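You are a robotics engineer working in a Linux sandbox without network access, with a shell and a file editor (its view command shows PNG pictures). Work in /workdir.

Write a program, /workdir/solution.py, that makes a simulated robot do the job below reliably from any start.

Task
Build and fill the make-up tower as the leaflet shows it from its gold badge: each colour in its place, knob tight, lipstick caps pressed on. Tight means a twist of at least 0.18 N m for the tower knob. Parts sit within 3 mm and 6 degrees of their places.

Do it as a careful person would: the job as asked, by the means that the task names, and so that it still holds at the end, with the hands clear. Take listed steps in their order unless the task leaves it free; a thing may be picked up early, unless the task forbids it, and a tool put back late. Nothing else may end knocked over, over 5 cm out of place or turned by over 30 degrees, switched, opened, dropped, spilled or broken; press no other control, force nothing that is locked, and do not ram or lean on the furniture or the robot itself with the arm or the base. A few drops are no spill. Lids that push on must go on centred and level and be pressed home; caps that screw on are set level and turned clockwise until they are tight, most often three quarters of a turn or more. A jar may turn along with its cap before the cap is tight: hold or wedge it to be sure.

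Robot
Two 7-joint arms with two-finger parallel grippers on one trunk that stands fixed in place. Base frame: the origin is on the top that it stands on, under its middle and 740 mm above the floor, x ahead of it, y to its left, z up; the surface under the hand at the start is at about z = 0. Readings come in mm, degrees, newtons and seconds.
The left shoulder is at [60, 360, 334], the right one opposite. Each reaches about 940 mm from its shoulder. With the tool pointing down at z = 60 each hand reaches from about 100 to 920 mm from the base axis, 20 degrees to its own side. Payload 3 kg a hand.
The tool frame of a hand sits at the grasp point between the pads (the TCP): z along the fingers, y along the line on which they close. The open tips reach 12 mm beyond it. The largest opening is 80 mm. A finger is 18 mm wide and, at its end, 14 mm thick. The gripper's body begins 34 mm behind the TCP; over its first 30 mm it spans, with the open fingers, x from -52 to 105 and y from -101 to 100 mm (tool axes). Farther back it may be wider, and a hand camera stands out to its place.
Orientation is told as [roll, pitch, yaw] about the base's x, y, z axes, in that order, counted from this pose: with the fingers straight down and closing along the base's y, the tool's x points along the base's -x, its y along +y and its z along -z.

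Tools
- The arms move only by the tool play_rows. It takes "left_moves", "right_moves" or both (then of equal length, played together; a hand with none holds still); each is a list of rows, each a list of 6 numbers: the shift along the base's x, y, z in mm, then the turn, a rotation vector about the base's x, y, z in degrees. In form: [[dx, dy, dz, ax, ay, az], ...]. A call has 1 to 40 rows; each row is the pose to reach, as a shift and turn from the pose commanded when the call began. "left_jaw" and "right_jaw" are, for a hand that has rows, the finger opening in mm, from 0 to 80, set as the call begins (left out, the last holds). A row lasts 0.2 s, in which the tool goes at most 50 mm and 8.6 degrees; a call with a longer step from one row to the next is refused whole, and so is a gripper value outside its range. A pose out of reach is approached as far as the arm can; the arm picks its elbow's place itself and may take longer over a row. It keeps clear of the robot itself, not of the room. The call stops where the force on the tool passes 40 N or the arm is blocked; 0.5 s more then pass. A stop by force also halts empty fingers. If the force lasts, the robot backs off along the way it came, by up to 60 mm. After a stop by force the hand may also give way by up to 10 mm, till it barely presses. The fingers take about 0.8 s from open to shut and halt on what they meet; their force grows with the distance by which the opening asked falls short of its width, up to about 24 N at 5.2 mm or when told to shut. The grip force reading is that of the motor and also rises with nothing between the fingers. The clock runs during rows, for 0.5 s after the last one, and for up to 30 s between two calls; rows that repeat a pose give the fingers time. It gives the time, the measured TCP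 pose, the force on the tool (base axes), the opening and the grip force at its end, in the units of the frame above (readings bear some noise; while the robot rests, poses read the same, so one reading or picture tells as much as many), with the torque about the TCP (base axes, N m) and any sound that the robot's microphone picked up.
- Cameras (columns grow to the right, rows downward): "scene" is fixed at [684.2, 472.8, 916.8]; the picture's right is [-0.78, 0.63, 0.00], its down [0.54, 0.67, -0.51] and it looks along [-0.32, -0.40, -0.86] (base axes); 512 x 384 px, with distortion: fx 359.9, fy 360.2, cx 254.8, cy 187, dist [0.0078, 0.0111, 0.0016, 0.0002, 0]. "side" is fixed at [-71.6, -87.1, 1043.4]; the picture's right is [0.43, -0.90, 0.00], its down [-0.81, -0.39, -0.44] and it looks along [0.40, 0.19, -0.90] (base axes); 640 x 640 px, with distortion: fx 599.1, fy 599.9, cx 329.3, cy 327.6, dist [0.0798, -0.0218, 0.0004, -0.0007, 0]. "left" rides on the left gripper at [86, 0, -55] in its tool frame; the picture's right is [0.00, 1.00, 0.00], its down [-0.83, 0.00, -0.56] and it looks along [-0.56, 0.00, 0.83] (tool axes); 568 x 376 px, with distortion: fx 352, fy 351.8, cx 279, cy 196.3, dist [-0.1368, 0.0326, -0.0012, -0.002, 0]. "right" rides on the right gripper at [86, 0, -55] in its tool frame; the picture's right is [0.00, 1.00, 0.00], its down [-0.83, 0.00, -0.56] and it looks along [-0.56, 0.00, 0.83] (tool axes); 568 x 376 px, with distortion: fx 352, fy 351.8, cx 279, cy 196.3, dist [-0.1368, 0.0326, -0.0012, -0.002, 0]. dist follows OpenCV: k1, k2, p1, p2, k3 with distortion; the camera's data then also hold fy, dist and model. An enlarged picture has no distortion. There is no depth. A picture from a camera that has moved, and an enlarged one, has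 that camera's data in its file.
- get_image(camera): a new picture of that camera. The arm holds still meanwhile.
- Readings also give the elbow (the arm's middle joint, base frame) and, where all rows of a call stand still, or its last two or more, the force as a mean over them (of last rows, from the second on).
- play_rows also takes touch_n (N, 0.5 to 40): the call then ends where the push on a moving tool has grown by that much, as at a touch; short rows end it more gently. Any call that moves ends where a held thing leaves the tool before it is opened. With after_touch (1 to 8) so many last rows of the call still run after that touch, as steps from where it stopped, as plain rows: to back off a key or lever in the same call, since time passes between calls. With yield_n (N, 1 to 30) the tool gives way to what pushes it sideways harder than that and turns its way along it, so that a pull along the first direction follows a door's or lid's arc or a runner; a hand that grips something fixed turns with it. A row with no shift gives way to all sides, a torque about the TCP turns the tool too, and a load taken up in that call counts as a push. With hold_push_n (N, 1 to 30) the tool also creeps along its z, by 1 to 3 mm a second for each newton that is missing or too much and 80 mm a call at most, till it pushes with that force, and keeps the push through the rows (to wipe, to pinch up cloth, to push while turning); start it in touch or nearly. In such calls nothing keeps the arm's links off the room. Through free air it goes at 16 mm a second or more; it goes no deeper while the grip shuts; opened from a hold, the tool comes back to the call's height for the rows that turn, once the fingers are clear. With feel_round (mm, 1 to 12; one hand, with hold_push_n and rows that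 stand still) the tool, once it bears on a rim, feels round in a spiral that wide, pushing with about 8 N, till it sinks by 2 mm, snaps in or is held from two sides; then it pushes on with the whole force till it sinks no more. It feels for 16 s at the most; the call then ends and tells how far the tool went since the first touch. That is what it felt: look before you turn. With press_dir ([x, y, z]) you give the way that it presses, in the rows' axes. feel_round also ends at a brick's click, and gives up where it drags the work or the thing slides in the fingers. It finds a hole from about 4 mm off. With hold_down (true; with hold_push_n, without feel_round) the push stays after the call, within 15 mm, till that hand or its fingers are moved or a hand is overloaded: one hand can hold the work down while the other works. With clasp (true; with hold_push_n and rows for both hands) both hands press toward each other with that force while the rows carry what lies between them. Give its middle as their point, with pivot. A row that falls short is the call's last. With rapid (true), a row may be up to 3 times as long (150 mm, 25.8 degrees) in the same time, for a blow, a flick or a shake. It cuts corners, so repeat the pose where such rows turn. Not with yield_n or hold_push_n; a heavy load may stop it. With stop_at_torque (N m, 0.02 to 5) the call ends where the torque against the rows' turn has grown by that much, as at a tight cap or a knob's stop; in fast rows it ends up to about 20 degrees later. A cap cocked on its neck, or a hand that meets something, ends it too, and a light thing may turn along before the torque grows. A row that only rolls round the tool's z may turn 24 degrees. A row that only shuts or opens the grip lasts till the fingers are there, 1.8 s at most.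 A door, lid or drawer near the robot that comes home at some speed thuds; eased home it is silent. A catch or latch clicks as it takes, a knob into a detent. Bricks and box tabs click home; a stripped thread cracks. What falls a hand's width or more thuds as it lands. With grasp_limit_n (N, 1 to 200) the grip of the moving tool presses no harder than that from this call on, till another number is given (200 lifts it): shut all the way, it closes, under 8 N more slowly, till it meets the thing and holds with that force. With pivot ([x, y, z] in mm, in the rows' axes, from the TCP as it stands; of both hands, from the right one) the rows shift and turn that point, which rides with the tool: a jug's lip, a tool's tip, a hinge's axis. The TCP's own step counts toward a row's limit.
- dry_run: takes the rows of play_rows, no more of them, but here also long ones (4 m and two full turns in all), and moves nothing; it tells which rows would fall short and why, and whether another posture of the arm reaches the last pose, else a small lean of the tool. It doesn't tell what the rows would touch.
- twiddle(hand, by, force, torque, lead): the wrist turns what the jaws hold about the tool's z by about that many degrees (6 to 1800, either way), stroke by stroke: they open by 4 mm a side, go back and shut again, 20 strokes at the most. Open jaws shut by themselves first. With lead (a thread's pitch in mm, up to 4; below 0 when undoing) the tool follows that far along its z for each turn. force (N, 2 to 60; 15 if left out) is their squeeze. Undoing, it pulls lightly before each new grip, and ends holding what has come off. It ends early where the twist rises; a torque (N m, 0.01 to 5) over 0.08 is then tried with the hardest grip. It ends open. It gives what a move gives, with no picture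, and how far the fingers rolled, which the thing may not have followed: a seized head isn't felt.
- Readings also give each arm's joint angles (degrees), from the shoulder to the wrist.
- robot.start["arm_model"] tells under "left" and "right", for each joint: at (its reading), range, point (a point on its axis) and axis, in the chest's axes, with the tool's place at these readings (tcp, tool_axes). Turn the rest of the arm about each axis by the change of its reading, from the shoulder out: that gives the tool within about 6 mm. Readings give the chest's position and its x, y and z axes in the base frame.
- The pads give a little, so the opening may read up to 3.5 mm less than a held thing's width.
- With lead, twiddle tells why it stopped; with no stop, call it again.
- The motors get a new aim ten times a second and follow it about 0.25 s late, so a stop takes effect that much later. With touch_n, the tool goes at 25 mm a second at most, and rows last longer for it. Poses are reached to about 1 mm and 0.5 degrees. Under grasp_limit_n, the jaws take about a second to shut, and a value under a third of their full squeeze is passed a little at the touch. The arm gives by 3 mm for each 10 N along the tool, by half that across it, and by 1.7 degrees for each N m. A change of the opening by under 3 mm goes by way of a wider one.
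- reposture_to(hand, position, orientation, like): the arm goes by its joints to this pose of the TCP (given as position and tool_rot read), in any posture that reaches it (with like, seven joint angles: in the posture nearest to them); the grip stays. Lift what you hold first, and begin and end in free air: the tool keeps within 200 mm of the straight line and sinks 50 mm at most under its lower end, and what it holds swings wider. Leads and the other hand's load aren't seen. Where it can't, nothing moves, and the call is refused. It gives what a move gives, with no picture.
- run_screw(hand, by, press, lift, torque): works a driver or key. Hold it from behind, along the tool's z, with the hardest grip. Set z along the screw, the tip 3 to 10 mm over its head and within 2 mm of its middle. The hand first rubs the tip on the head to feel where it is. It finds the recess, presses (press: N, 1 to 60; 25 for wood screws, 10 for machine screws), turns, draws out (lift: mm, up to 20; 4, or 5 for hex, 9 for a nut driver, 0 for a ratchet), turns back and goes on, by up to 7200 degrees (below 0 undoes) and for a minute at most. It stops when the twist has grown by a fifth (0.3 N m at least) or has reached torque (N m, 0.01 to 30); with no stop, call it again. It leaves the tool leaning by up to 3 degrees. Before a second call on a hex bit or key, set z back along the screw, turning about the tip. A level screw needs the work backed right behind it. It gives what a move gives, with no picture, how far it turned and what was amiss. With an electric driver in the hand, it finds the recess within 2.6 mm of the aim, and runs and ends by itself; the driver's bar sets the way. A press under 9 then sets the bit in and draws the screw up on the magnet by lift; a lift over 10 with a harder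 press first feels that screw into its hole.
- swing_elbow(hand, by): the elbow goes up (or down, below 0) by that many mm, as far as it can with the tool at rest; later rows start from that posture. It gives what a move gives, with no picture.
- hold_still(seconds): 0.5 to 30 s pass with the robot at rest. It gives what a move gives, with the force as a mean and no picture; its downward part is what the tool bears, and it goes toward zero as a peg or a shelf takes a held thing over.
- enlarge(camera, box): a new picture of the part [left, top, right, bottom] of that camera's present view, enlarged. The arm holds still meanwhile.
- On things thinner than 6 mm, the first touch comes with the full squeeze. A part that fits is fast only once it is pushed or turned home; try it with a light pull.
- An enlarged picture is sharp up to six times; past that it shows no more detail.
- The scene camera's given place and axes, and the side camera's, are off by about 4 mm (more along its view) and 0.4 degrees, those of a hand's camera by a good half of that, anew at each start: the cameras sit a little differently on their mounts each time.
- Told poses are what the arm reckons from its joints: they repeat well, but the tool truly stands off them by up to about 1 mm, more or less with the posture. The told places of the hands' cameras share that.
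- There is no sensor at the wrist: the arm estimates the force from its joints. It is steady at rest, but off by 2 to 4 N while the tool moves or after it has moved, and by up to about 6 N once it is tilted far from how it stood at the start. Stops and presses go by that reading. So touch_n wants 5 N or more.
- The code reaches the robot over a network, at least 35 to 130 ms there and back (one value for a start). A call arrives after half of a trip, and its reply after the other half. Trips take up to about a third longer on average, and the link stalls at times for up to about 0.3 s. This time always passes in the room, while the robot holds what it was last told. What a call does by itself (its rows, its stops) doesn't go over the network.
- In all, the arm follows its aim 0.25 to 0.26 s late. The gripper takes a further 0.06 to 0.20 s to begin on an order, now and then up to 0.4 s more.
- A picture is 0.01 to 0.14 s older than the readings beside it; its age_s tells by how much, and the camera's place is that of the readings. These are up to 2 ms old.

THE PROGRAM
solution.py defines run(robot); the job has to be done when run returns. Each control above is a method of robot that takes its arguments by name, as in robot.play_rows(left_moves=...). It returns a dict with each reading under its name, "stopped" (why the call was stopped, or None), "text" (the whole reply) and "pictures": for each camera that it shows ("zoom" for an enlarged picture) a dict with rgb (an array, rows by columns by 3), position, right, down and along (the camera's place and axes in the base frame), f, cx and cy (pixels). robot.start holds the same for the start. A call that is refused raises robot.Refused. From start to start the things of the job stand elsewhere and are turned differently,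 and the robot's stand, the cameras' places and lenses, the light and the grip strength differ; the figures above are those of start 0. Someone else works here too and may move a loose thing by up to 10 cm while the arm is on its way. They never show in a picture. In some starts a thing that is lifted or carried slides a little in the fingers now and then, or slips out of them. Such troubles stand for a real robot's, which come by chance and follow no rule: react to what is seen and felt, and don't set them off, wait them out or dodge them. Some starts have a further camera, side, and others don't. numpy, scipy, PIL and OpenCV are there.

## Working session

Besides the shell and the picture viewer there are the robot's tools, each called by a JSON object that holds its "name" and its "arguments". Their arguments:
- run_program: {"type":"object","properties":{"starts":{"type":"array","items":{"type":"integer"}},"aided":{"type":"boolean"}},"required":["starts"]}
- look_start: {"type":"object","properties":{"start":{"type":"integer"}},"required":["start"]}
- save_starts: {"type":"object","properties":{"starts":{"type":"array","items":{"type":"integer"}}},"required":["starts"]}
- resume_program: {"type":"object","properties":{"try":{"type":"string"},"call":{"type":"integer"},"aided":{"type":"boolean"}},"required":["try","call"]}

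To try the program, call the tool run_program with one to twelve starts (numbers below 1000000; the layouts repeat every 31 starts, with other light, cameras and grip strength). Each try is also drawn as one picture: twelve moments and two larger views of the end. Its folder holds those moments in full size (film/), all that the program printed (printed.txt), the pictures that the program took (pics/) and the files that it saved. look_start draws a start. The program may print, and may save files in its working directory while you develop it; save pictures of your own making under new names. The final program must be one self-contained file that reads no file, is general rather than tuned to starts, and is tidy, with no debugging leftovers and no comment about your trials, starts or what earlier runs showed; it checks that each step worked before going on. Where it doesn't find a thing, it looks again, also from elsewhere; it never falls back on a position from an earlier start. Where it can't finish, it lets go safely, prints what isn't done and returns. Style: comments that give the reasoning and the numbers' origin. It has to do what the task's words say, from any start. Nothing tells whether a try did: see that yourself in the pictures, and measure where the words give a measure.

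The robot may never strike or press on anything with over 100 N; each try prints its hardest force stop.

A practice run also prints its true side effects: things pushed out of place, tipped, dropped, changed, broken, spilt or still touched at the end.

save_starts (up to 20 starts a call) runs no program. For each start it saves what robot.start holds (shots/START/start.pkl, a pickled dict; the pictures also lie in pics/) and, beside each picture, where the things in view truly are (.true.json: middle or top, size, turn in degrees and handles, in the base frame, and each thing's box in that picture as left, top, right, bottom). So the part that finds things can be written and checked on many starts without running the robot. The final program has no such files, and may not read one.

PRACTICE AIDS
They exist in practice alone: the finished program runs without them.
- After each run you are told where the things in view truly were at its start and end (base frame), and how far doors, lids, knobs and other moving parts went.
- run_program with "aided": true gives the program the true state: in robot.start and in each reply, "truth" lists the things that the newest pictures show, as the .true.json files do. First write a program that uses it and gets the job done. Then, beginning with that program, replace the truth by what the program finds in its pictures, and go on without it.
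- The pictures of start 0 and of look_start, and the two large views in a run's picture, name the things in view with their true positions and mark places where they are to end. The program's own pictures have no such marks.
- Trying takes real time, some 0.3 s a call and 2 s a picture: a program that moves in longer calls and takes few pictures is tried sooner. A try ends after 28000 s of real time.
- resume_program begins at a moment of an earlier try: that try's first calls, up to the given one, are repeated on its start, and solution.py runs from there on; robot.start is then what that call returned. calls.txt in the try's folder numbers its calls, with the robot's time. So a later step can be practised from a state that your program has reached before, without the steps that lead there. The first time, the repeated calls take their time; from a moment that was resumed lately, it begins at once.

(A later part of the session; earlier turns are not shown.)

```bash
cd /workdir; sed -n 1,250p src/g_job.py
```

```text
# ---------------------------------------------------------------- building the tower

# The leaflet's steps in their order. Angles count anticlockwise from the badge, as seen from above.
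Seat = namedtuple("Seat", "kind anchor offset")
THREAD = 5.0  # so far over the tray the knob rests on its stud before it is turned
STEPS = [*[Seat("fin", "base", turn(z=angle) @ shift(FIN_MIDDLE, 0, FLOOR)) for angle in (0, 90, 180, 270)],
         *[Seat(colour, "base", turn(z=angle) @ shift(RING, 0, FLOOR))
           for colour, angle in zip(POTS, (45, 225, 135, 315))],
         Seat("tray", "base", shift(z=DECK)), Seat("knob", "tray", shift(z=6 + THREAD)),
         *[Seat(colour, "tray", turn(z=angle) @ shift(SOCKET, 0, 6))
           for colour, angle in zip(LIPSTICKS, (90, 180, 270, 0))],
         *[Seat("cap", "tray", turn(z=angle) @ shift(SOCKET, 0, 6 + 34)) for angle in (90, 180, 270, 0)]]


def grip(height, lean, x=0.0, yaw=0.0):
    """The tool pose that has the middle of the pads at this height of a thing."""
    return tool_pose((x, 0, height), yaw, lean) @ shift(z=-PAD)


def round_grips(standing, lying, length=None, leans=()):
    """The grips on a round thing, at these heights, when it stands, lies or is on its head.

    A slanted grip turns a fallen thing up. Near the table the hand may lean by 35 degrees toward its camera
    and by 60 away from it. An upright grip, also one from end to end, gets a thing out of a tight spot.
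    """
    def shallow(height, leans):
        return [grip(height, lean, 3.5 * np.sign(lean)) for lean in leans]

    by_ends = [shift(z=length / 2) @ turn(x=side) @ grip(3.5, 0) for side in (90, -90)] if length else []
    return ([grip(standing, lean) for lean in (*LEANS, *leans)],
            shallow(lying, (56, 62, 70, -35, -45, -55)) + shallow(lying - 8, (90, -90)) + by_ends,
            shallow(7, (146, -122)) if length else [])


def by_edges(height, yaw, lean):
    """A grip on a fin that lies flat, with the lower edges of the fingertips just off the table."""
    return (shift(z=height) @ turn(x=-90) @ tool_pose((0, 0, -0.9), yaw, lean) @ shift(9 * np.sign(lean), 0, -12))


def turns(count):
    return np.array([turn(z=360 * k / count) for k in range(count)])


SLIDE = 18.0  # a thing that slides further than this is out of the pads
LEANS = (0, 15, -15, 30, -30, 45, -45, 60)
FLAT_GRIPS = [*[by_edges(46, -90 * np.sign(lean), lean) for lean in (45, -18, -24, -30)],
              by_edges(27.5, 90, 0), by_edges(27.5, 0, 0)]
# The grips on a thing for each way to rest, its widths between the pads along its axes, the turns that leave
# it the same, how far over its seat it first meets the tower, and below which height it is past every rim.
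# A part that has slid down in the fingers stops that much higher.
Handling = namedtuple("Handling", "grips widths places entry inside")
HANDLING = {
    "fin": Handling(([grip(40, lean, 0, yaw) for yaw in (0, 90) for lean in LEANS], FLAT_GRIPS, []), (68, 3, 55),
                    np.r_[turns(2), turns(2) @ on_its_head(55)[0]], 54, SLIDE),
    # Held by a socket and sticking out sideways, the tray leaves half of the camera's view free.
    "tray": Handling(([grip(16 + 0.1 * abs(lean), lean, SOCKET, yaw) for lean in LEANS for yaw in (90, 270)], [], []),
                     (27.8, 27.8), turns(4), 20, 16),
    "knob": Handling(round_grips(27, 27, 36), (26, 26, 36), turns(24), 10, 3),
    "cap": Handling(round_grips(23, 25, 37), (20.6, 20.6, 37), turns(24), 30, 14),
    **{colour: Handling(round_grips(29, 27, 33, (22, -22)), (39.2, 39.2, 33), turns(24), 5, SLIDE) for colour in POTS},
    **{colour: Handling(round_grips(27, 29), (20, 20), turns(24), 16, 12) for colour in LIPSTICKS},
}


def width_in(kind, held_by):
    """The width of a thing between the pads. The tower's post is held over its corners."""
    return 36.8 if kind == "base" else HANDLING[kind].widths[np.abs(held_by[:3, 1]).argmax()]


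# The tower is moved by its post, gripped between the fins: just off the table, or over all that stands on it.
POST_GRIPS = np.array([grip(60, lean, 0, yaw) for lean in (0, 15, -15, 30) for yaw in (45, 135, 225, 315)])
SKIM, OVER_ALL = 8.0, 72.0
MIDDLE = np.array([390.0, 0.0])  # of the space that both hands reach well

# One way to be at a thing: `place` is the turn of the thing that the grip counts from, `way` the way out.
Visit = namedtuple("Visit", "cost hand grip way opening place")
Plan = namedtuple("Plan", "cost thing start end")
UP = np.array([0.0, 0.0, 1.0])
TOUCH = 7.0  # N; the force reading wanders by up to 4 N while the arm moves
HOME = 2.5  # a part that is felt within this height of its place is in it
TIGHT = 0.18  # N m


class Job(Scene):

    # ------------------------------------------------------------ choosing grips

    def visits(self, hand, thing, pose, grips, picking):
        """For each grip, the best way to be at the thing, which has this pose, or None."""
        places = HANDLING[thing.kind].places
        best = []
        for held_by in grips:
            tools, found = pose @ places @ held_by, None
            for margin, slanted in ((14, False), (14, True), (8, False), (8, True)) if picking else ((4, False),):
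                ways = -tools[:, :3, 2] if slanted else np.tile(UP, (len(tools), 1))
                # From straight above, a steeply leaning hand would have the thing behind its own fingers.
                sensible = ways[:, 2] < 0.99 if slanted else tools[:, 2, 0] < 0.6 + (not picking)
                sensible &= (ways[:, 2] > 0.45) & (tools[:, 2, 2] < -0.2) & (np.abs(tools[:, 2, 1]) < 0.1)
                if not sensible.any() or found and found.cost < 3:
                    continue
                opening, costs = min(width_in(thing.kind, held_by) + margin, 80), np.full(len(tools), np.inf)
                costs[sensible] = self.costs(hand, tools[sensible], ways[sensible], opening, thing)
                costs += 0.3 * slanted + picking * (14 - margin) / 6
                costs += Rotation.from_matrix(tools[:, :3, :3] @ DOWN[:3, :3]).magnitude() / 9
                if (cost := costs.min()) < (found.cost if found else np.inf):
                    found = Visit(cost, hand, held_by, ways[costs.argmin()], opening, places[costs.argmin()])
            best.append(found)
        return best

    def visit_with_load(self, hand, pose):
        return self.visits(hand, hand.load, pose, [inverse(hand.held)], False)[0]

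    def plan(self, things, place):
        """The best way to take one of the things to the place in one grip, or None."""
        plans = []
        for hand, thing in itertools.product(self.hands, things):
            grips = HANDLING[thing.kind].grips[round(slant(thing.pose) / 90)]
            ends = [end for end in self.visits(hand, thing, place, grips, False) if end]
            for start, end in zip(self.visits(hand, thing, thing.pose, [end.grip for end in ends], True), ends):
                if start:
                    plans.append(Plan(start.cost + end.cost + slant(start.grip @ DOWN) / 15, thing, start, end))
        return min(plans, key=lambda plan: plan.cost, default=None)

    def spots(self, thing):
        """Free places to put a thing: standing, and lying in four directions. Both hands reach the middle."""
        points = np.array([(x, y, 10) for x in range(200, 560, 20) for y in range(-440, 441, 20)], float)
        room, poses = clearance(points[:, None], np.zeros(1), self.others(thing), 150), []
        for k in np.argsort(np.linalg.norm(points[:, :2] - MIDDLE, axis=1) / 8 - room):
            if room[k] > 70 and len(poses) < 8 and all(apart(pose, shift(*points[k])) > 110 for pose in poses):
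                poses.append(shift(*points[k, :2]))
        sides = FALLEN.get(thing.kind, [[]])[0][::11][:4] if self.has_fallen(thing) else []
        lying = [pose @ side for pose in poses[:4] for side in sides]
        if thing.kind == "fin":
            poses = [pose @ turn(z=90 * k) for pose in poses[:4] for k in (0, 1)]
        return poses + lying

    def has_fallen(self, thing):
        """Whether a thing lies or is on its head, or was so when the hand took it."""
        held = [hand.held for hand in self.hands if hand.load is thing]
        return slant(held[0] @ DOWN) > 33 if held else slant(thing.pose) > 45

    def stops(self, thing, place):
        """Yields spots from which a thing can be taken to the place, and then those that lead to such a spot."""
        spots, near, far = self.spots(thing), [], []
        for spot in spots:
            if self.plan([Thing(thing.kind, spot)], place):
                near.append(spot)
                yield spot
            else:
                far.append(spot)
        yield from (spot for spot in far if lies(spot) and any(self.plan([Thing(thing.kind, spot)], goal) for goal in near[:4]))

    # ------------------------------------------------------------ taking, holding and letting go

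    def fetch(self, seat):
        """Picks up a thing for the seat, and tells with which hand."""
        def place():
            return anchor.pose @ seat.offset

        def directly():
            # Under the tray the post can't be gripped, so by then the knob has to be in a hand's reach.
            return (seat.kind != "tray" or self.stroke()) and self.plan(things, place())

        def by_a_spot():
            return next(filter(None, (self.plan(things, spot) for spot in self.stops(things[0], place()))), None)

        anchor, = self.all(seat.anchor)
        while not (things := [thing for thing in self.all(seat.kind) if thing.root() is not self.base]):
            self.look_for(seat.kind)
        things = [thing for thing in things if apart(thing.pose, place()) < 15] or things  # that one is in the way
        for lift, planner in itertools.product((SKIM, OVER_ALL), (directly, by_a_spot)):
            if plan := planner() or anchor is self.base and self.move_tower(planner, lift) and planner():
                break
        else:
            self.refused.clear()
            raise Lost(things[0], "can't be gripped")  # what seems out of reach may be a look-alike
        _, thing, start, end = plan
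        note("plan", planner.__name__, seat.kind, start.hand.name, thing.pose, slant(start.grip @ DOWN), start.cost, end.cost, start.opening, start.way)
        if planner is directly:
            tool = place() @ end.place @ end.grip
            self.way_to(end.hand, shift(z=HOVER) @ tool, [tool])
        hand = start.hand
        self.grasp(thing, start)
        # The pads have put it in their middle.
        held = inverse(hand.aim) @ thing.pose @ start.place
        held[1, 3] -= (held @ start.grip)[1, 3]
        hand.load, hand.held, thing.on = thing, held, None
        hand.line(shift(*HOVER * start.way) @ hand.aim, step=20)
        return hand

    def grasp(self, thing, visit):
        """Comes down to the thing with two more looks at it, and shuts the fingers on it."""
        hand, width = visit.hand, width_in(thing.kind, visit.grip)

        def tool(height=0.0):
            return shift(*height * visit.way) @ thing.pose @ visit.place @ visit.grip

        # A fin shows little edge-on, so the first look at it is from beside.
        self.go(hand, tool(HOVER) @ shift(y=35 * (width < 5)), [tool(HOVER / 2), tool()])
        pictures = [hand.look()]
        self.confirm(thing, pictures, 12)
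        hand.line(tool(52), jaw=visit.opening)
        pictures.append(hand.look())
        self.confirm(thing, pictures, 2)
        touched = hand.line(tool(), step=5, touch_n=TOUCH + 1)
        if not touched:
            hand.jaws(0, grasp_limit_n=200)
        note("grasp", touched, hand.width, difference(tool(), hand.pose), hand.force)
        # The pads give, so that the opening reads up to 3.5 less than the width.
        if touched or not max(EMPTY, width - 3.5) < hand.width < width + 1.5:
            self.refused.append((hand, tool()))  # if it is there after all, another grip may do better
            hand.jaws(visit.opening)
            hand.line(tool(HOVER), step=15)
            raise Lost(thing)

    def release(self, hand, opening):
        thing, hand.load = hand.load, None
        hand.jaws(opening)
        hand.line(shift(z=HOVER) @ hand.aim, step=15)
        return thing

    def set_aside(self, hand, place=None):
        """Puts the load on the table, at a spot from where it can be taken to the place anew."""
        for pose in itertools.chain(() if place is None else self.stops(hand.load, place), self.spots(hand.load)):
            if visit := self.visit_with_load(hand, pose):
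                break
        else:
            raise Trouble("there is no room to put it down")
        pose = pose @ visit.place
        self.go(hand, shift(z=HOVER) @ pose @ visit.grip, [pose @ visit.grip])
        hand.line(shift(z=30) @ pose @ visit.grip)
        hand.line(shift(z=-3) @ pose @ visit.grip, step=3, touch_n=TOUCH)
        note("aside", difference(pose @ visit.grip, hand.pose))
        hand.jaws(0, grasp_limit_n=2)  # in a light grip it settles on the table before it is on its own
        self.release(hand, min(visit.opening + 8, 80)).pose = pose

    def better_place(self, lift):
        """The shift that brings the tower nearest to the middle, when it is carried at this height; or None."""
        start, others = self.base.pose[:3, 3] + 10 * UP, self.whole(self.base)[1]
        shifts = disc(160, 10) if lift == SKIM else disc(700, 20)
        ways = start + shifts[:, None] * np.linspace(0, 1, 15)[:, None]
        # The rim should keep 25 from all things that it doesn't pass over, or as much as it has now.
        room = clearance(ways[:, :, None], np.zeros(1), [solid for solid in others if top(solid) > lift], 112)
        free, spots = room.min(1) >= room[0, 0] - 1, ways[:, -1]
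        if lift > SKIM:
            free &= clearance(spots[:, None], np.zeros(1), others, 112) > 100
            free &= (np.abs(spots[:, :2] - MIDDLE) < (140, 460)).all(1)
        costs = np.linalg.norm(spots[:, :2] - MIDDLE, axis=1).clip(60) + np.linalg.norm(shifts, axis=1) / 3
```

```bash
cd /workdir; sed -n 251,490p src/g_job.py
```

```text
        return shifts[free][costs[free].argmin()] if free.any() else None

    def move_tower(self, serves, lift):
        """Takes the tower by its post to a better place and turns it, if `serves` then finds a plan."""
        base, start, options = self.base, self.base.pose, []
        if (way := self.better_place(lift)) is None:
            return False
        for angle in (0, 45, -45, 90, -90, 135, -135):
            path = [shift(z=lift) @ nudged(start, share * np.r_[way, 0, 0, angle]) for share in np.linspace(0, 1, 5)]
            path = np.array([start, *path, shift(z=-lift) @ path[-1]])
            costs = np.zeros((2, len(POST_GRIPS)))
            for pose in path:
                self.move(base, pose)
                costs += [self.costs(hand, pose @ POST_GRIPS, np.tile(UP, (len(POST_GRIPS), 1)), 44, base)
                          for hand in self.hands]
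            plan = np.isfinite(costs).any() and serves()
            self.move(base, start)
            for (h, k), cost in np.ndenumerate(costs):
                arm, tools = self.hands[h].arm, path @ POST_GRIPS[k]
                if plan and cost < np.inf and np.abs(np.diff(arm.solve(tools, arm.seeds(tools))[0][:, 6])).max() < 90:
                    cost = cost / len(path) + plan.cost + abs(angle) / 60 + slant(POST_GRIPS[k] @ DOWN) / 15
                    options.append((cost, self.hands[h], POST_GRIPS[k], tools))
        if not options:
            return False
        cost, hand, held_by, tools = min(options, key=lambda option: option[0])
        note("TOWER", hand.name, cost, lift, start, tools[-1] @ inverse(held_by), slant(held_by @ DOWN))
        self.way_to(hand, shift(z=HOVER) @ tools[0], paced(tools))
        self.grasp(base, Visit(cost, hand, held_by, UP, 46, np.eye(4)))
        stopped = hand.line(shift(z=lift) @ hand.aim, *tools[2:-1], step=15)
        self.move(base, shift(z=-lift) @ hand.aim @ inverse(held_by))
        hand.line(shift(z=-1) @ base.pose @ held_by, step=3, touch_n=TOUCH + 3)
        self.release(hand, 46)
        note("moved", stopped, base.pose)
        self.confirm(base, [hand.look()], 12)
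        return True

    # ------------------------------------------------------------ fitting

    def insert(self, hand, anchor, offset, visit):
        """Lowers the load into its seat. Tells how high over it the hand stopped, or None if it didn't go in."""
        kind, handling = hand.load.kind, HANDLING[hand.load.kind]

        def tool(height, out=0.0):
            return anchor.pose @ offset @ shift(out, 0, height) @ visit.place @ inverse(hand.held)

        # A fin has 1 mm to spare at each end. It passes the post's top a little outward, and then leans
        # on the post to pass the rim, which it meets 12 over its seat.
        stages = [(57, 2.5), (34, 2.5), (31, -1), (8, -0.7)] if kind == "fin" else [(handling.entry + 3, 0)]
        self.go(hand, tool(handling.entry + 50), [tool(0)])
        pictures = [hand.look()]
        self.confirm(anchor, pictures, 12)
        hand.line(tool(handling.entry + 22, stages[0][1]))
        pictures.append(hand.look())
        self.confirm(anchor, pictures, 2)
        touched = hand.line(*[tool(*stage) for stage in stages], tool(-2.5), step=3, touch_n=TOUCH)
        note("down", bool(touched), difference(tool(0), hand.pose), hand.force, hand.heard)
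        if (height := hand.pose[2, 3] - tool(0)[2, 3]) < handling.inside:
            return height
        hand.line(shift(z=handling.entry + 25) @ hand.aim, step=8)
        return None

    def press_home(self, hand, thing):
        """Presses on a thing from above with the fingertips, and tells how far its top is over its height."""
        tips = carried(hand.aim, [(x, 0, 12) for x in (-9, 0, 9)])
        # An upright hand presses with the middle of its tips, a leaning one with their lower edge.
        tip = tips[tips[:, 2].argmin() if slant(hand.aim @ DOWN) > 5 else 1]
        down = shift(*np.r_[thing.pose[:2, 3], max(map(top, thing.solids()))] - tip) @ hand.aim
        hand.line(shift(z=SLIDE + 8) @ down, jaw=50 * (thing.kind == "tray"))  # on two sockets, lest it tip
        hand.line(shift(z=-6) @ down, step=3, touch_n=TOUCH + 4)  # a cap snaps on at about 5 N
        height = hand.pose[2, 3] - down[2, 3]
        note("pressed", thing.kind, height, hand.heard)
        hand.line(shift(z=45) @ down, step=15)
        return height

    def shown(self, thing, picture):
        """Whether the picture shows the thing in its seat."""
        if thing.kind != "tray":
            self.confirm(thing.on, [picture], 12)
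        pose, score = self.locate(thing, [picture], 2, 3)
        return score > 0.6 * SOUGHT[thing.kind].least and apart(pose, thing.pose) < 3

    def check(self, hand, thing, height):
        """Whether a thing that was let go so high over its seat is in it. What isn't there at all is lost."""
        pictures = [hand.look()]
        if thing.kind in LIPSTICKS or thing.kind == "knob":  # one is soft, the other stands loose
            pictures = itertools.chain(pictures, itertools.islice(self.views_round(thing.pose, 260), 3))
            height = 0 if any(self.shown(thing, picture) for picture in pictures) else -np.inf
        elif not self.shown(thing, pictures[0]) or height > HOME or thing.kind == "cap":
            height = self.press_home(hand, thing)
        if height < -HOME:
            raise Lost(thing)
        if height > HOME:
            thing.pose, thing.on = shift(z=height) @ thing.pose, None
        return height <= HOME

    def install(self, seat):
        """Fills the seat, unless an earlier attempt did, and tells whether the part is in it."""
        anchor, = self.all(seat.anchor)
        if any(thing.on is anchor and apart(thing.pose, anchor.pose @ seat.offset) < 5 for thing in self.all(seat.kind)):
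            return True
        hand = next((hand for hand in self.hands if hand.load), None) or self.fetch(seat)
        for _ in range(2):
            visit = self.visit_with_load(hand, anchor.pose @ seat.offset)
            if visit and (height := self.insert(hand, anchor, seat.offset, visit)) is not None:
                thing = self.release(hand, visit.opening)
                thing.pose, thing.on = anchor.pose @ seat.offset, anchor
                return self.check(hand, thing, height)
        note("ASIDE")
        self.set_aside(hand, anchor.pose @ seat.offset)
        return False

    # ------------------------------------------------------------ tightening the knob

    def at_knob(self, yaw, height=0.0):
        """The tool pose on the knob's head. The fingertips are then 6 over the tray's sockets."""
        return shift(*self.base.pose[:3, 3]) @ tool_pose((0, 0, 110 + height), yaw)

    def stroke(self):
        """The hand, and the yaws from and to which it can turn the knob clockwise in one grip; or None."""
        yaws, best = np.arange(360, -361, -15), (74, None)
        tools = np.array([self.at_knob(yaw) for yaw in yaws])
        for hand in self.hands:
            free = self.costs(hand, tools, np.tile(UP, (len(tools), 1)), 38, *self.all("knob")) < 6
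            rolls = hand.arm.solve(tools, hand.arm.seeds(tools))[0][:, 6]
            first = 0
            for k, yaw in enumerate(yaws):
                if not free[k] or not free[k - 1] or abs(rolls[k] - rolls[k - 1]) > 90:
                    first = k
                elif best[0] < yaws[first] - yaw <= 270:
                    best = yaws[first] - yaw, (hand, yaws[first], yaw)
        return best[1]

    def turn_knob(self, hand, yaws, step, **options):
        """Turns from yaw to yaw while pressing down. Tells the last yaw, if the pads slipped, and the mean torque.

        The table alone holds the tower against hardly more than the twist that is asked for, so the hand
        presses on it: by 3.5 mm, which is 12 N. Pads that slip round the knob also sink down on it.
        """
        def tool(yaw):  # the hand follows the thread's pitch of 1 mm
            return self.at_knob(yaw, (yaw - yaws[0]) / 360 - 3.5)

        hand.press([tool(yaws[0])])
        give, torques = hand.pose[2, 3] - hand.aim[2, 3], []
        for start, end in zip(yaws, yaws[1:]):
            stopped = hand.press([tool(yaw) for yaw in spaced(start, end, step)], **options)
            slipped = bool(stopped) or hand.pose[2, 3] - hand.aim[2, 3] < give - 0.9
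            torques.append(hand.torque[2])
            note("turned", yaws[0] - end, stopped and stopped[30:60], give, hand.pose[2, 3] - hand.aim[2, 3], hand.force[2], hand.torque[2], hand.heard)
            if stopped or slipped and options:
                break
        return end + (heading(hand.aim @ DOWN) - end + 20) % 360 - 20, slipped, np.mean(torques[len(torques) // 4:])

    def tighten(self, knob):
        """Turns the knob stroke by stroke till the pads slip, which they do at 0.3 to 0.5 N m.

        A slow turn with a new grip then has to make them slip again, and to show the twist that is asked for.
        """
        if not (stroke := self.stroke()):
            raise Trouble("no hand can turn the knob")
        hand, first, last = stroke
        note("stroke", hand.name, first, last)
        self.go(hand, self.at_knob(first, 60), [self.at_knob(yaw) for yaw in spaced(first, last, 8)])
        pictures = [hand.look()]
        self.confirm(knob.on, pictures, 12)
        hand.line(self.at_knob(first, 30), jaw=38)
        self.confirm(knob.on, pictures + [hand.look()], 2)
        missed = hand.line(self.at_knob(first), step=5, touch_n=TOUCH + 1)
        turned, slipped, tight = 0, False, False
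        while not tight and turned < 9 * 360:  # it takes a little over six turns
            idle = hand.steady_torque()[2] if slipped else None  # the reading has an offset
            if not missed:
                hand.jaws(0)
            if missed or not 22.5 < hand.width < 27.5:
                self.release(hand, 38)
                raise Lost(knob)
            if slipped:
                yaw, slipped, twist = self.turn_knob(hand, spaced(first, first - 42, 6), 2)
                tight = slipped and twist - idle > 1.1 * TIGHT
                note("twist", twist - idle, slipped)
            else:
                yaw, slipped, _ = self.turn_knob(hand, spaced(first, last, 90), 12, stop_at_torque=0.25)
            turned += max(first - yaw, 200 * slipped)
            hand.play([self.at_knob(yaw)], 38)
            if not tight:
                hand.play([self.at_knob(angle) for angle in spaced(yaw, first, 22)])
        hand.line(shift(z=45) @ hand.aim, step=15)
        knob.pose = knob.on.pose @ shift(z=6)
        self.confirm(knob.on, [hand.look()], 12)
        if not tight:
            raise Trouble("the knob doesn't get tight")
        return True

    # ------------------------------------------------------------ the whole job

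    def persist(self, step, *arguments):
        """Repeats a step till it has worked. A refused way costs no motion, so it counts for little."""
        patience, lost, reason = 12.0, None, "it doesn't go in"
        while patience > 0:
            try:
                if lost:
                    lost, thing = None, lost
                    self.find_again(thing)
                if step(*arguments):
                    return
                patience -= 1
            except self.setbacks as trouble:
                note("TROUBLE", repr(trouble))
                patience -= 0.2 if isinstance(trouble, OutOfReach) else 1
                lost, reason = getattr(trouble, "thing", None), str(trouble)
        raise Trouble(reason)

    def build(self, steps):
        """Works through the steps, and takes each off the list when it is done."""
        if not self.base:
            self.survey()
        while steps:
            self.persist(self.install, steps[0])
            if steps[0].kind == "knob":
                self.persist(self.tighten, *self.all("knob"))
            steps.pop(0)
            note("DONE", len(STEPS) - len(steps))

    def withdraw(self):
        for hand in self.hands:
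            with suppress(*self.setbacks):
                if hand.load:
                    self.set_aside(hand)
            with suppress(*self.setbacks):
                self.park(hand)


def run(robot):
    job, steps = Job(robot), list(STEPS)
    try:
        job.build(steps)
    except job.setbacks as trouble:
        print(f"Stopped: {trouble}. Not done:", ", ".join(NAMES.get(seat.kind, seat.kind) for seat in steps))
    else:
        print("The tower is built and filled.")
    job.withdraw()
```

```bash
cd /workdir; cat src/c_vision.py
```

```text
# ---------------------------------------------------------------- pictures

# Red, green and blue of faces that look up, in parts of the table's grey, as measured in pictures.
PAINTS = {"table": (0.85, 0.85, 0.85), "white": (1.6, 1.53, 1.43), "shine": (0.6, 0.6, 0.6), "pad": (0.25, 0.25, 0.25),
          "gold": (1.2, 0.93, 0.42), "fin": (1.6, 1.0, 0.94), "wood": (1.3, 0.9, 0.6), "dark wood": (0.8, 0.55, 0.4),
          "black": (0.5, 0.5, 0.5), "yellow": (1.87, 1.57, 0.6), "green": (1.13, 1.43, 1.08),
          "blue": (0.92, 1.13, 1.47), "purple": (0.8, 0.46, 0.8), "pink": (1.5, 0.9, 1.04),
          "orange": (1.55, 0.87, 0.52), "red": (1.3, 0.45, 0.46), None: (np.nan,) * 3}


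def tint(colours):
    """Hue and strength of colours, whatever their brightness, as complex numbers."""
    red, green, blue = np.moveaxis(np.log(np.asarray(colours) + 0.03), -1, 0)
    return (red - blue) / 2 ** 0.5 + 1j * (red + blue - 2 * green) / 6 ** 0.5


def likeness(colours, paint):
    """From 0 to 1, how much the colours look like the paint. Shine and blur weaken a hue but keep it."""
    seen = tint(colours)
    if paint in ("white", "black"):
        return np.clip((0.25 - np.abs(seen)) / 0.1, 0, 1)
    wanted = tint(PAINTS[paint])
    seen = seen * np.conj(wanted) / abs(wanted)
    strong = np.clip(2.5 * seen.real / abs(wanted) - 0.5, 0, 1)
    return strong * np.exp(-(seen.imag / (0.03 + 0.2 * np.abs(seen))) ** 2)


def table_grey(rgb):
    """The middle one of the colours without much hue, which is the table's."""
    sample = rgb[::4, ::4].reshape(-1, 3) + 1.0
    plain = np.abs(tint(sample)) < 0.22
    return np.median(sample[plain] if plain.any() else sample, 0)


def camera_pose(data):
    pose = shift(*data["position"])
    pose[:3, :3] = Rotation.from_matrix(np.column_stack([data["right"], data["down"], data["along"]])).as_matrix()
    return pose


class Picture:
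    """One picture of a hand camera, in parts of the table's grey. `riders` are the fingers and their load."""

    def __init__(self, data, grey, camera, riders):
        self.camera, self.riders = camera, riders
        self.focal = np.array([data["f"], data.get("fy", data["f"])])
        self.centre = np.array([data["cx"], data["cy"]])
        self.lens = np.array(data.get("dist", np.zeros(5)), float)
        self.size = np.array(data["rgb"].shape[1::-1])
        self.colours = cv2.GaussianBlur((data["rgb"] / grey).astype(np.float32), (0, 0), 0.7)

    def without(self, count):
        """The same picture, with the last so many riders no longer taken to hide anything."""
        bare = copy(self)
        bare.riders = self.riders[:-count]
        return bare

    def pixels(self, points, camera=None):
        camera = self.camera if camera is None else camera
        local = (points - camera[:3, 3]) @ camera[:3, :3]
        x, y = np.moveaxis(np.clip(local[..., :2] / np.maximum(local[..., 2:], 1), -1.5, 1.5), -1, 0)
        k1, k2, p1, p2, k3 = self.lens
        square = x * x + y * y
        radial = 1 + square * (k1 + square * (k2 + square * k3))
        bent = np.stack([x * radial + 2 * p1 * x * y + p2 * (square + 2 * x * x),
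                         y * radial + 2 * p2 * x * y + p1 * (square + 2 * y * y)], -1)
        return bent * self.focal + self.centre

    def inside(self, pixels, margin=3):
        return ((pixels > margin) & (pixels < self.size - 1 - margin)).all(-1)

    def at(self, pixels, image=None):
        """The colours, or another image's values, at a table of pixels."""
        return cv2.remap(self.colours if image is None else image, pixels.astype(np.float32), None,
                         cv2.INTER_LINEAR, borderMode=cv2.BORDER_REPLICATE)

    def cover(self, solids):
        """An image that is one where the fingers or these solids are."""
        image = np.zeros(self.size[::-1], np.float32)
        for solid in [*self.riders, *solids]:
            rim = np.exp(2j * np.pi * np.arange(12) / 12) if solid.round else np.array([1 + 1j, 1 - 1j, 1j - 1, -1 - 1j])
            corners = np.c_[np.tile(np.c_[rim.real, rim.imag], (2, 1)), np.repeat([-1, 1], len(rim))] * solid.half
            corners = carried(solid.pose, corners)
            if ((corners - self.camera[:3, 3]) @ self.camera[:3, 2] > 20).all():
                cv2.fillConvexPoly(image, cv2.convexHull(self.pixels(corners).astype(np.int32)), 1)
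        return cv2.dilate(image, np.ones((5, 5)))

    def shows(self, points, others=()):
        """Which of the points are in the picture and not hidden."""
        eye = self.camera[:3, 3]
        hidden = cast(eye, unit(points - eye), [*self.riders, *others])[2] < np.linalg.norm(points - eye, axis=1)
        return self.inside(self.pixels(points)) & ~hidden


# ---------------------------------------------------------------- matching shapes to pictures

def edges(solid, eye, spacing):
    """Rows of point, direction and the way to the rounded corner, along the solid's edges."""
    def line(start, end):
        count = max(3, round(np.linalg.norm(end - start) / spacing))
        points = start + np.outer((np.arange(count) + 0.5) / count, end - start)
        return np.c_[points, np.tile(unit(end - start), (count, 1)), np.zeros((count, 3))]

    rows, (radius, _, half) = [], solid.half
    if solid.round:
        eye = carried(inverse(solid.pose), eye)
        for wall, z in itertools.product([radius, solid.bore][:1 + bool(solid.bore)], (-half, half)):
            angles = np.linspace(0, 2 * np.pi, round(2 * np.pi * wall / spacing), endpoint=False)
            out = np.c_[np.cos(angles), np.sin(angles), 0 * angles]
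            sunk = -0.29 * solid.fillet * (z > 0) * (out + [0, 0, 1])  # a quarter round's middle
            rows.append(np.c_[wall * out + [0, 0, z], np.cross([0, 0, 1], out), sunk])
        for side in (-1, 1) if np.hypot(*eye[:2]) > radius else ():
            angle = np.arctan2(eye[1], eye[0]) + side * np.arccos(radius / np.hypot(*eye[:2]))
            limb = radius * np.array([np.cos(angle), np.sin(angle), 0])
            rows.append(line(limb - [0, 0, half], limb + [0, 0, half - solid.fillet]))
    else:
        for corner, axis in itertools.product(itertools.product((-1, 1), repeat=3), range(3)):
            if corner[axis] < 0:
                start = solid.half * corner
                rows.append(line(start, start * (1 - 2 * np.eye(3)[axis])))
    rows = np.vstack(rows).reshape(-1, 3, 3) @ solid.pose[:3, :3].T
    rows[:, 0] += solid.pose[:3, 3]
    return rows


class Outline:
    """The edges of a shape that a picture should show, and the step in colour across each.

    Looking for that very step keeps a match off shadows and off the other side of a thin wall.
    """

    def __init__(self, picture, shape, pose, others, camera=None):
        camera = picture.camera if camera is None else camera
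        eye, solids = camera[:3, 3], placed(pose, shape)
        depth = np.linalg.norm(pose[:3, 3] - eye)
        spacing = max(1 + max(solid.half.max() for solid in shape) / 35, 2.5 * depth / picture.focal[0])
        rows = [edges(solid, eye, spacing) for solid in solids]
        owner = np.repeat(np.arange(len(rows)), [len(r) for r in rows])
        points, directions, sunk = np.moveaxis(np.vstack(rows), 1, 0)
        across = unit(np.cross(points - eye, directions))
        solids += [*others, *picture.riders]
        paints = np.array([PAINTS[solid.paint] for solid in solids] + [PAINTS["table"]])
        sides, own = [], []
        for side in (-0.2, 0.2):
            which, normals, far = cast(eye, unit(points + side * across - eye), solids)
            # Upright faces get about half the light, and what lies behind an edge is in its shade.
            shade = (0.55 + 0.45 * normals[:, 2].clip(0)) * np.where((which == owner) | (which < 0), 1, 0.87)
            sides.append(paints[which] * shade[:, None])
            own.append(which == owner)
        step = np.nan_to_num(sides[1] - sides[0])
        pixels = picture.pixels(points + sunk, camera)
        along = unit(picture.pixels(points + sunk + 0.1 * directions, camera) - pixels)
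        normals = along[:, ::-1] * [-1, 1]
        scale = ((picture.pixels(points + sunk + across, camera) - pixels) * normals).sum(1)
        size = np.linalg.norm(step, axis=1)
        keep = (own[0] | own[1]) & (size > 0.2) & picture.inside(pixels)
        self.picture, self.count = picture, keep.sum()
        self.points = carried(inverse(pose), (points + sunk)[keep])
        self.normals = (normals * np.sign(scale)[:, None])[keep]
        self.scale = np.abs(scale[keep])  # pixels to a mm
        # Shadows change the brightness but not the hue, so a step in hue is trusted where there is one.
        hue = step - step.mean(1, keepdims=True)
        sought = hue + (step - hue) * np.clip(1.5 - np.linalg.norm(hue, axis=1, keepdims=True) / 0.14, 0.05, 1)
        self.step = sought[keep] / (sought * step)[keep].sum(1, keepdims=True)
        self.weights = np.minimum(size[keep], 0.8)
        self.inward = np.where(own[1], 1.0, -1.0)[keep]
        self.paints = np.array([solid.paint for solid in shape], object)[owner[keep]]

    def found(self, spots, half):
        """The steps across the edges (the last axis but one of `spots`), in parts of those expected."""
        found = ((self.picture.at(spots + half) - self.picture.at(spots - half)) * self.step).sum(-1)
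        return np.where(self.paints == "shine", np.abs(found), found)  # shine may be light or dark

    def agreement(self, poses, width):
        """For each pose, the weighted sum of the steps that are found within `width` mm."""
        pixels = self.picture.pixels(self.points @ poses[:, :3, :3].transpose(0, 2, 1) + poses[:, None, :3, 3])
        half = self.normals * np.maximum(width * self.scale, 1.3)[:, None]
        return np.clip(self.found(pixels, half) / 0.5, -1, 1) @ self.weights

    def painted(self, pose, paint):
        """The likeness to the paint just inside the edges that should have it."""
        pixels = self.picture.pixels(carried(pose, self.points))
        pixels += self.normals * (self.inward * np.maximum(self.scale, 2))[:, None]
        return likeness(self.picture.at(pixels[None])[0], paint)[self.paints == paint]

    def measure(self, pixels, reach):
        """How far from these pixels the steps lie within `reach` mm, and how sure each is."""
        span = np.maximum(reach * self.scale, 1.5)[:, None]
        offsets = np.linspace(-1, 1, 21) * span
        found = self.found(pixels + offsets.T[..., None] * self.normals, self.normals * np.maximum(span / 8, 0.8)).T
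        best = (found * np.exp(-0.5 * (offsets / span) ** 2)).argmax(1)
        rows = np.arange(len(best))
        for _ in range(3):  # the nearer steps were favoured; this climbs to the chosen one's peak
            best = np.clip(best, 1, 19)
            best += np.sign(found[rows, best + 1] - found[rows, best - 1]).astype(int) * (
                np.maximum(found[rows, best + 1], found[rows, best - 1]) > found[rows, best])
        inner = np.clip(best, 1, 19)
        before, peak, after = (found[rows, inner + k] for k in (-1, 0, 1))
        fine = np.clip(0.5 * (before - after) / np.minimum(before - 2 * peak + after, -1e-6), -1, 1)
        sure = np.clip(peak / 0.2, 0, 1) ** 2 * (best == inner) * self.weights
        return offsets[rows, inner] + fine * span[:, 0] / 10, sure


def outlines(pictures, shape, pose, others):
    middle = carried(pose, [0, 0, 15])
    near = [solid for solid in others if distance(middle, solid) < 250]
    found = [Outline(picture, shape, pose, near) for picture in pictures
             if picture.inside(picture.pixels(middle), -picture.size[0] / 4)]
    return [outline for outline in found if outline.count >= 12]


def changed(pose, frame, change):
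    """The pose after a shift and turn in the frame's axes, about the frame's origin."""
    return frame @ shift(*change[:3]) @ turn(*change[3:]) @ inverse(frame) @ pose


ON_TABLE = (20, 20, 0, 0, 0, 20)  # how far a standing thing may be off: x, y, z and the turns about them


def fit(pictures, shape, pose, others=(), spread=ON_TABLE, frame=None, reaches=(3, 1.5, 0.7), camera_spread=(0,) * 6):
    """Moves a shape, and the camera on its mount if that has a spread, till the edges match.

    The spreads are the errors to be expected, in the axes of `frame` and of the camera.
    """
    frame = shift(*pose[:3, 3]) if frame is None else frame
    spread = np.r_[spread, camera_spread].astype(float)
    free, change = np.flatnonzero(spread), np.zeros(12)
    near = [solid for solid in others if distance(pose[:3, 3], solid) < 250]

    def state(change):
        return changed(pose, frame, change[:6]), shift(*change[6:9]) @ turn(*change[9:])

    for reach in reaches:
        trials = [state(change + 0.05 * np.eye(12)[k]) for k in free]
        now, mount = state(change)
        slopes, offsets, weights = [], [], []
        for picture in pictures:
            outline = Outline(picture, shape, now, near, picture.camera @ mount)
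            if outline.count < 12:
                continue
            pixels = picture.pixels(carried(now, outline.points), picture.camera @ mount)
            offset, sure = outline.measure(pixels, reach)
            moves = [picture.pixels(carried(p, outline.points), picture.camera @ m) - pixels for p, m in trials]
            # A pixel's noise and the shape's own error make one unit; neighbours err alike, so that
            # a picture counts as some twenty measurements.
            error = np.hypot(0.4, (0.15 + reach / 6) * outline.scale)
            slopes.append((np.stack(moves, 1) * outline.normals[:, None]).sum(-1) / 0.05 / error[:, None])
            offsets.append(offset / error)
            weights.append(sure * 20 / max(outline.weights.sum(), 20))
        if not slopes:
            break
        slopes, offsets, weights = np.vstack(slopes), np.concatenate(offsets), np.concatenate(weights)
        step, prior = np.zeros(len(free)), spread[free] ** -2.0
        for tolerance in (9, 4, 2, 1.5, 1.5):
            weighted = slopes.T * weights / (1 + ((offsets - slopes @ step) / tolerance) ** 2)
            step = np.linalg.solve(weighted @ slopes + np.diag(prior), weighted @ offsets - prior * change[free])
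        change[free] += step
    return state(change)


def match(pictures, shape, pose, others=(), paint=None):
    """From 0 to 1, how well the two best pictures show the shape there; None if none can tell."""
    scores = []
    for outline in outlines(pictures, shape, pose, others):
        score = outline.agreement(pose[None], 0.6)[0] / (outline.weights.sum() + 2)
        if paint:
            colour = outline.painted(pose, paint)
            score *= min(1, 1.6 * colour.mean()) if len(colour) > 5 else 0.5
        scores.append(score)
    return np.mean(sorted(scores)[-2:]) if scores else None


def disc(radius, step):
    line = np.arange(-(radius // step), radius // step + 1) * step
    return np.array([(x, y, 0) for x in line for y in line if np.hypot(x, y) <= radius])


def search(pictures, shape, poses, shifts, others, step):
    """Of the poses, each tried with all the shifts, which lie a step apart, the one that fits best."""
    best, best_score = poses[0], -np.inf
    for pose in poses:
        trials = np.tile(pose, (len(shifts), 1, 1))
        trials[:, :3, 3] += carried(turn(z=heading(pose)), shifts)
        seen = outlines(pictures, shape, pose, others)
        if seen:
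            scores = sum(o.agreement(trials, 0.7 * step) for o in seen) / sum(o.weights.sum() + 5 for o in seen)
            if scores.max() > best_score:
                best, best_score = trials[scores.argmax()], scores.max()
    return best


def settle(pictures, shape, poses, radius, others, step=1.5, spread=ON_TABLE):
    """A search and a fit. Long edges outweigh short ones till they are matched, so it is done twice."""
    for _ in range(1 if all(solid.round for solid in shape) else 2):
        pose = search(pictures, shape, poses, disc(radius, step), others, step)
        poses = [fit(pictures, shape, pose, others, spread, reaches=(1.4 * step, 1.2, 0.7))[0]]
    return poses[0]


CELL = 4.0  # of the table's map, which reaches as far as the arms do
MAP = np.stack(np.meshgrid(np.arange(-180, 900, CELL), np.arange(-900, 900, CELL), indexing="ij"), -1)


class Overview:
    """Pictures laid over each other on a map of the table, to tell where to look for a thing."""

    def __init__(self, pictures):
        self.pictures, self.lookups = pictures, {}
        # The table is grey; the floor and the furniture round it are wood.
        plain = self.blend(lambda colours: np.abs(tint(colours)) < 0.2, 0)
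        cells = cv2.findNonZero((blurred(np.nan_to_num(plain), 15) > 0.8).astype(np.uint8))
        self.table = np.zeros(MAP.shape[:2], np.uint8)
        if cells is not None:
            cv2.fillConvexPoly(self.table, cv2.convexHull(cells), 1)
        floor = blurred(np.nan_to_num(1 - plain), 45) > 0.58 * blurred(np.isfinite(plain), 45) + 0.01
        self.table &= 1 - cv2.dilate(floor.astype(np.uint8), np.ones((5, 5)))

    def blend(self, level, height, others=()):
        """The mean over the pictures of an image made from their colours, for each cell at that height."""
        if height not in self.lookups:
            points = np.dstack([MAP, np.full(MAP.shape[:2], height)])
            self.lookups[height] = [picture.pixels(points).astype(np.float32) for picture in self.pictures]
        total, views = np.zeros((2, *MAP.shape[:2]))
        for picture, pixels in zip(self.pictures, self.lookups[height]):
            shown = picture.inside(pixels) & (picture.at(pixels, picture.cover(others)) < 0.5)
            total += shown * picture.at(pixels, level(picture.colours).astype(np.float32))
            views += shown
        return total / np.where(views > 0, views, np.nan)

    def spots(self, paint, height, radius, count, others):
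        """The free places on the table where a patch of that paint and size stands out most."""
        def level(colours):
            bright = np.log(colours.min(-1) + 0.03)
            if paint == "black":  # a black lid may shine like the table, but its rim is always dark
                return 8 * np.clip(cv2.GaussianBlur(bright, (0, 0), 3) - bright - 0.04, 0, 0.2) * likeness(colours, paint)
            return bright if paint == "white" else likeness(colours, paint)

        levels = np.nan_to_num(self.blend(level, height, others)) * self.table
        line = np.arange(-int(radius / CELL) - 2, int(radius / CELL) + 3) * CELL / (1.2 * radius)
        dome = np.clip(1 - line ** 2 - line[:, None] ** 2, 0, 1)
        inner, outer = cv2.filter2D(levels, -1, dome / dome.sum()), blurred(levels, 5)
        # It has to stand out on seven sides of eight: a neighbour may be alike, but a line isn't a patch.
        sides = [np.roll(outer, np.round(turn(z=45 * k)[:2, 0] * (1.3 * radius + 12) / CELL).astype(int), (0, 1))
                 for k in range(8)]
        patch = inner - np.sort(sides, 0)[-2]
        peaks = np.argwhere((inner == cv2.dilate(inner, np.ones((len(line) // 2 | 1,) * 2))) & (patch > 0.015))
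        peaks = sorted(map(tuple, peaks), key=lambda cell: -patch[cell])[:80]
        points = np.array([[*MAP[cell], 10] for cell in peaks]).reshape(-1, 1, 3)
        return points[clearance(points, np.zeros(1), others) > 5, 0, :2][:count] if peaks else []

    def leaflet(self):
        """The leaflet's pose, from its foot: a straight step to white, 420 long and no longer."""
        level = self.blend(lambda colours: np.log(colours.min(-1) + 0.03), 0)
        steps = np.nan_to_num(np.clip(np.roll(level, -1, 0) - np.roll(level, 1, 0), -0.3, 0.3))
        along = np.arange(-300, 301, CELL)
        best, pose = 0, None
        for yaw in range(-30, 31):
            kernel = np.zeros((91, len(along)), np.float32)
            cells = carried(turn(z=yaw), np.c_[0 * along, along, 0 * along])[:, :2] / CELL
            rows, columns = np.round(cells + np.array(kernel.shape) // 2).astype(int).T
            kernel[rows, columns] = np.where(np.abs(along) < 210, 1, -1)
            scores = cv2.filter2D(steps, -1, kernel, borderType=cv2.BORDER_CONSTANT) * (MAP[..., 0] > 300)
            if scores.max() > best:
                best, pose = scores.max(), shift(*MAP.reshape(-1, 2)[scores.argmax()]) @ turn(z=yaw)
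        return pose if best > 10 else None

    def width(self, side):
        """How far the table reaches to that side: to a straight step in colour, or else as far as it is seen."""
        levels = np.dstack([self.blend(lambda colours: np.log(colours[..., k] + 0.03), 0) for k in range(3)])
        levels = levels[np.abs(MAP[:, 0, 0] - 330) < 230, ::side]
        steps, ys = np.ma.masked_invalid(levels[:, 4:] - levels[:, :-4]), side * MAP[0, ::side, 1][2:-2]
        seen = (steps[..., 0].count(0) > 0.4 * len(steps)) & (ys > 420)  # the arms' feet stand on it
        sizes = np.linalg.norm(np.ma.median(steps, 0).filled(0), axis=1) * seen
        note("width", side, ys[sizes.argmax()], sizes.max(), ys[seen].max(), np.sort(sizes[np.abs(ys - ys[sizes.argmax()]) > 30])[-1])
        return ys[sizes.argmax()] if sizes.max() > 0.12 else ys[seen].max(initial=420)

    def find(self, shape, paint, poses, others, tries=4):
        """Scores and poses of the likeliest places of a shape that rests in one of these poses."""
        paints = {solid.paint for solid in shape}
        clue = "white" if "white" in paints and slant(poses[0]) > 45 else paint  # a fallen pot shows little lid
        coloured = [solid for solid in placed(poses[0], shape) if solid.paint == clue]
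        middle = np.mean([solid.pose[:3, 3] for solid in coloured], 0)
        radius = max((np.abs(solid.pose[:2, 3] - middle[:2]) + np.abs(solid.pose[:2, :3]) @ solid.half).max()
                     for solid in coloured)
        found = []
        for spot in self.spots(clue, 10 * round(middle[2] / 10), radius, tries, others):
            trials = [shift(*spot) @ pose for pose in poses]
            pictures = nearest(self.pictures, trials[0], 3)
            pose = settle(pictures, shape, trials[::2], 28 + radius / 4, others, 2.2 + radius / 60)
            if len(poses) > 1 and (match(pictures, shape, pose, others) or 0) > 0.1:
                spot = (pose @ inverse(poses[0]))[:2, 3]
                pose = settle(pictures, shape, [shift(*spot) @ rest for rest in poses], 5, others, 2.2)
            point = carried(pose @ inverse(poses[0]), [[*middle[:2], 10]])
            if clearance(point, np.zeros(1), others) > min(radius, 19) - 8 - 10 * (slant(pose) > 45):
                found.append((match(pictures, shape, pose, others, paint) or 0, pose))
        return sorted(found, key=lambda item: -item[0])


def blurred(level, width):
    return cv2.GaussianBlur(level.astype(np.float32), (0, 0), width / CELL)


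def nearest(pictures, pose, count):
    """The pictures that have this place nearest to their middle and not behind the fingers."""
    middle = carried(pose, [[0, 0, 15]])
    showing = [picture for picture in pictures if picture.shows(middle)[0]]
    return sorted(showing, key=lambda picture: np.linalg.norm(picture.pixels(middle) - picture.centre))[:count]
```

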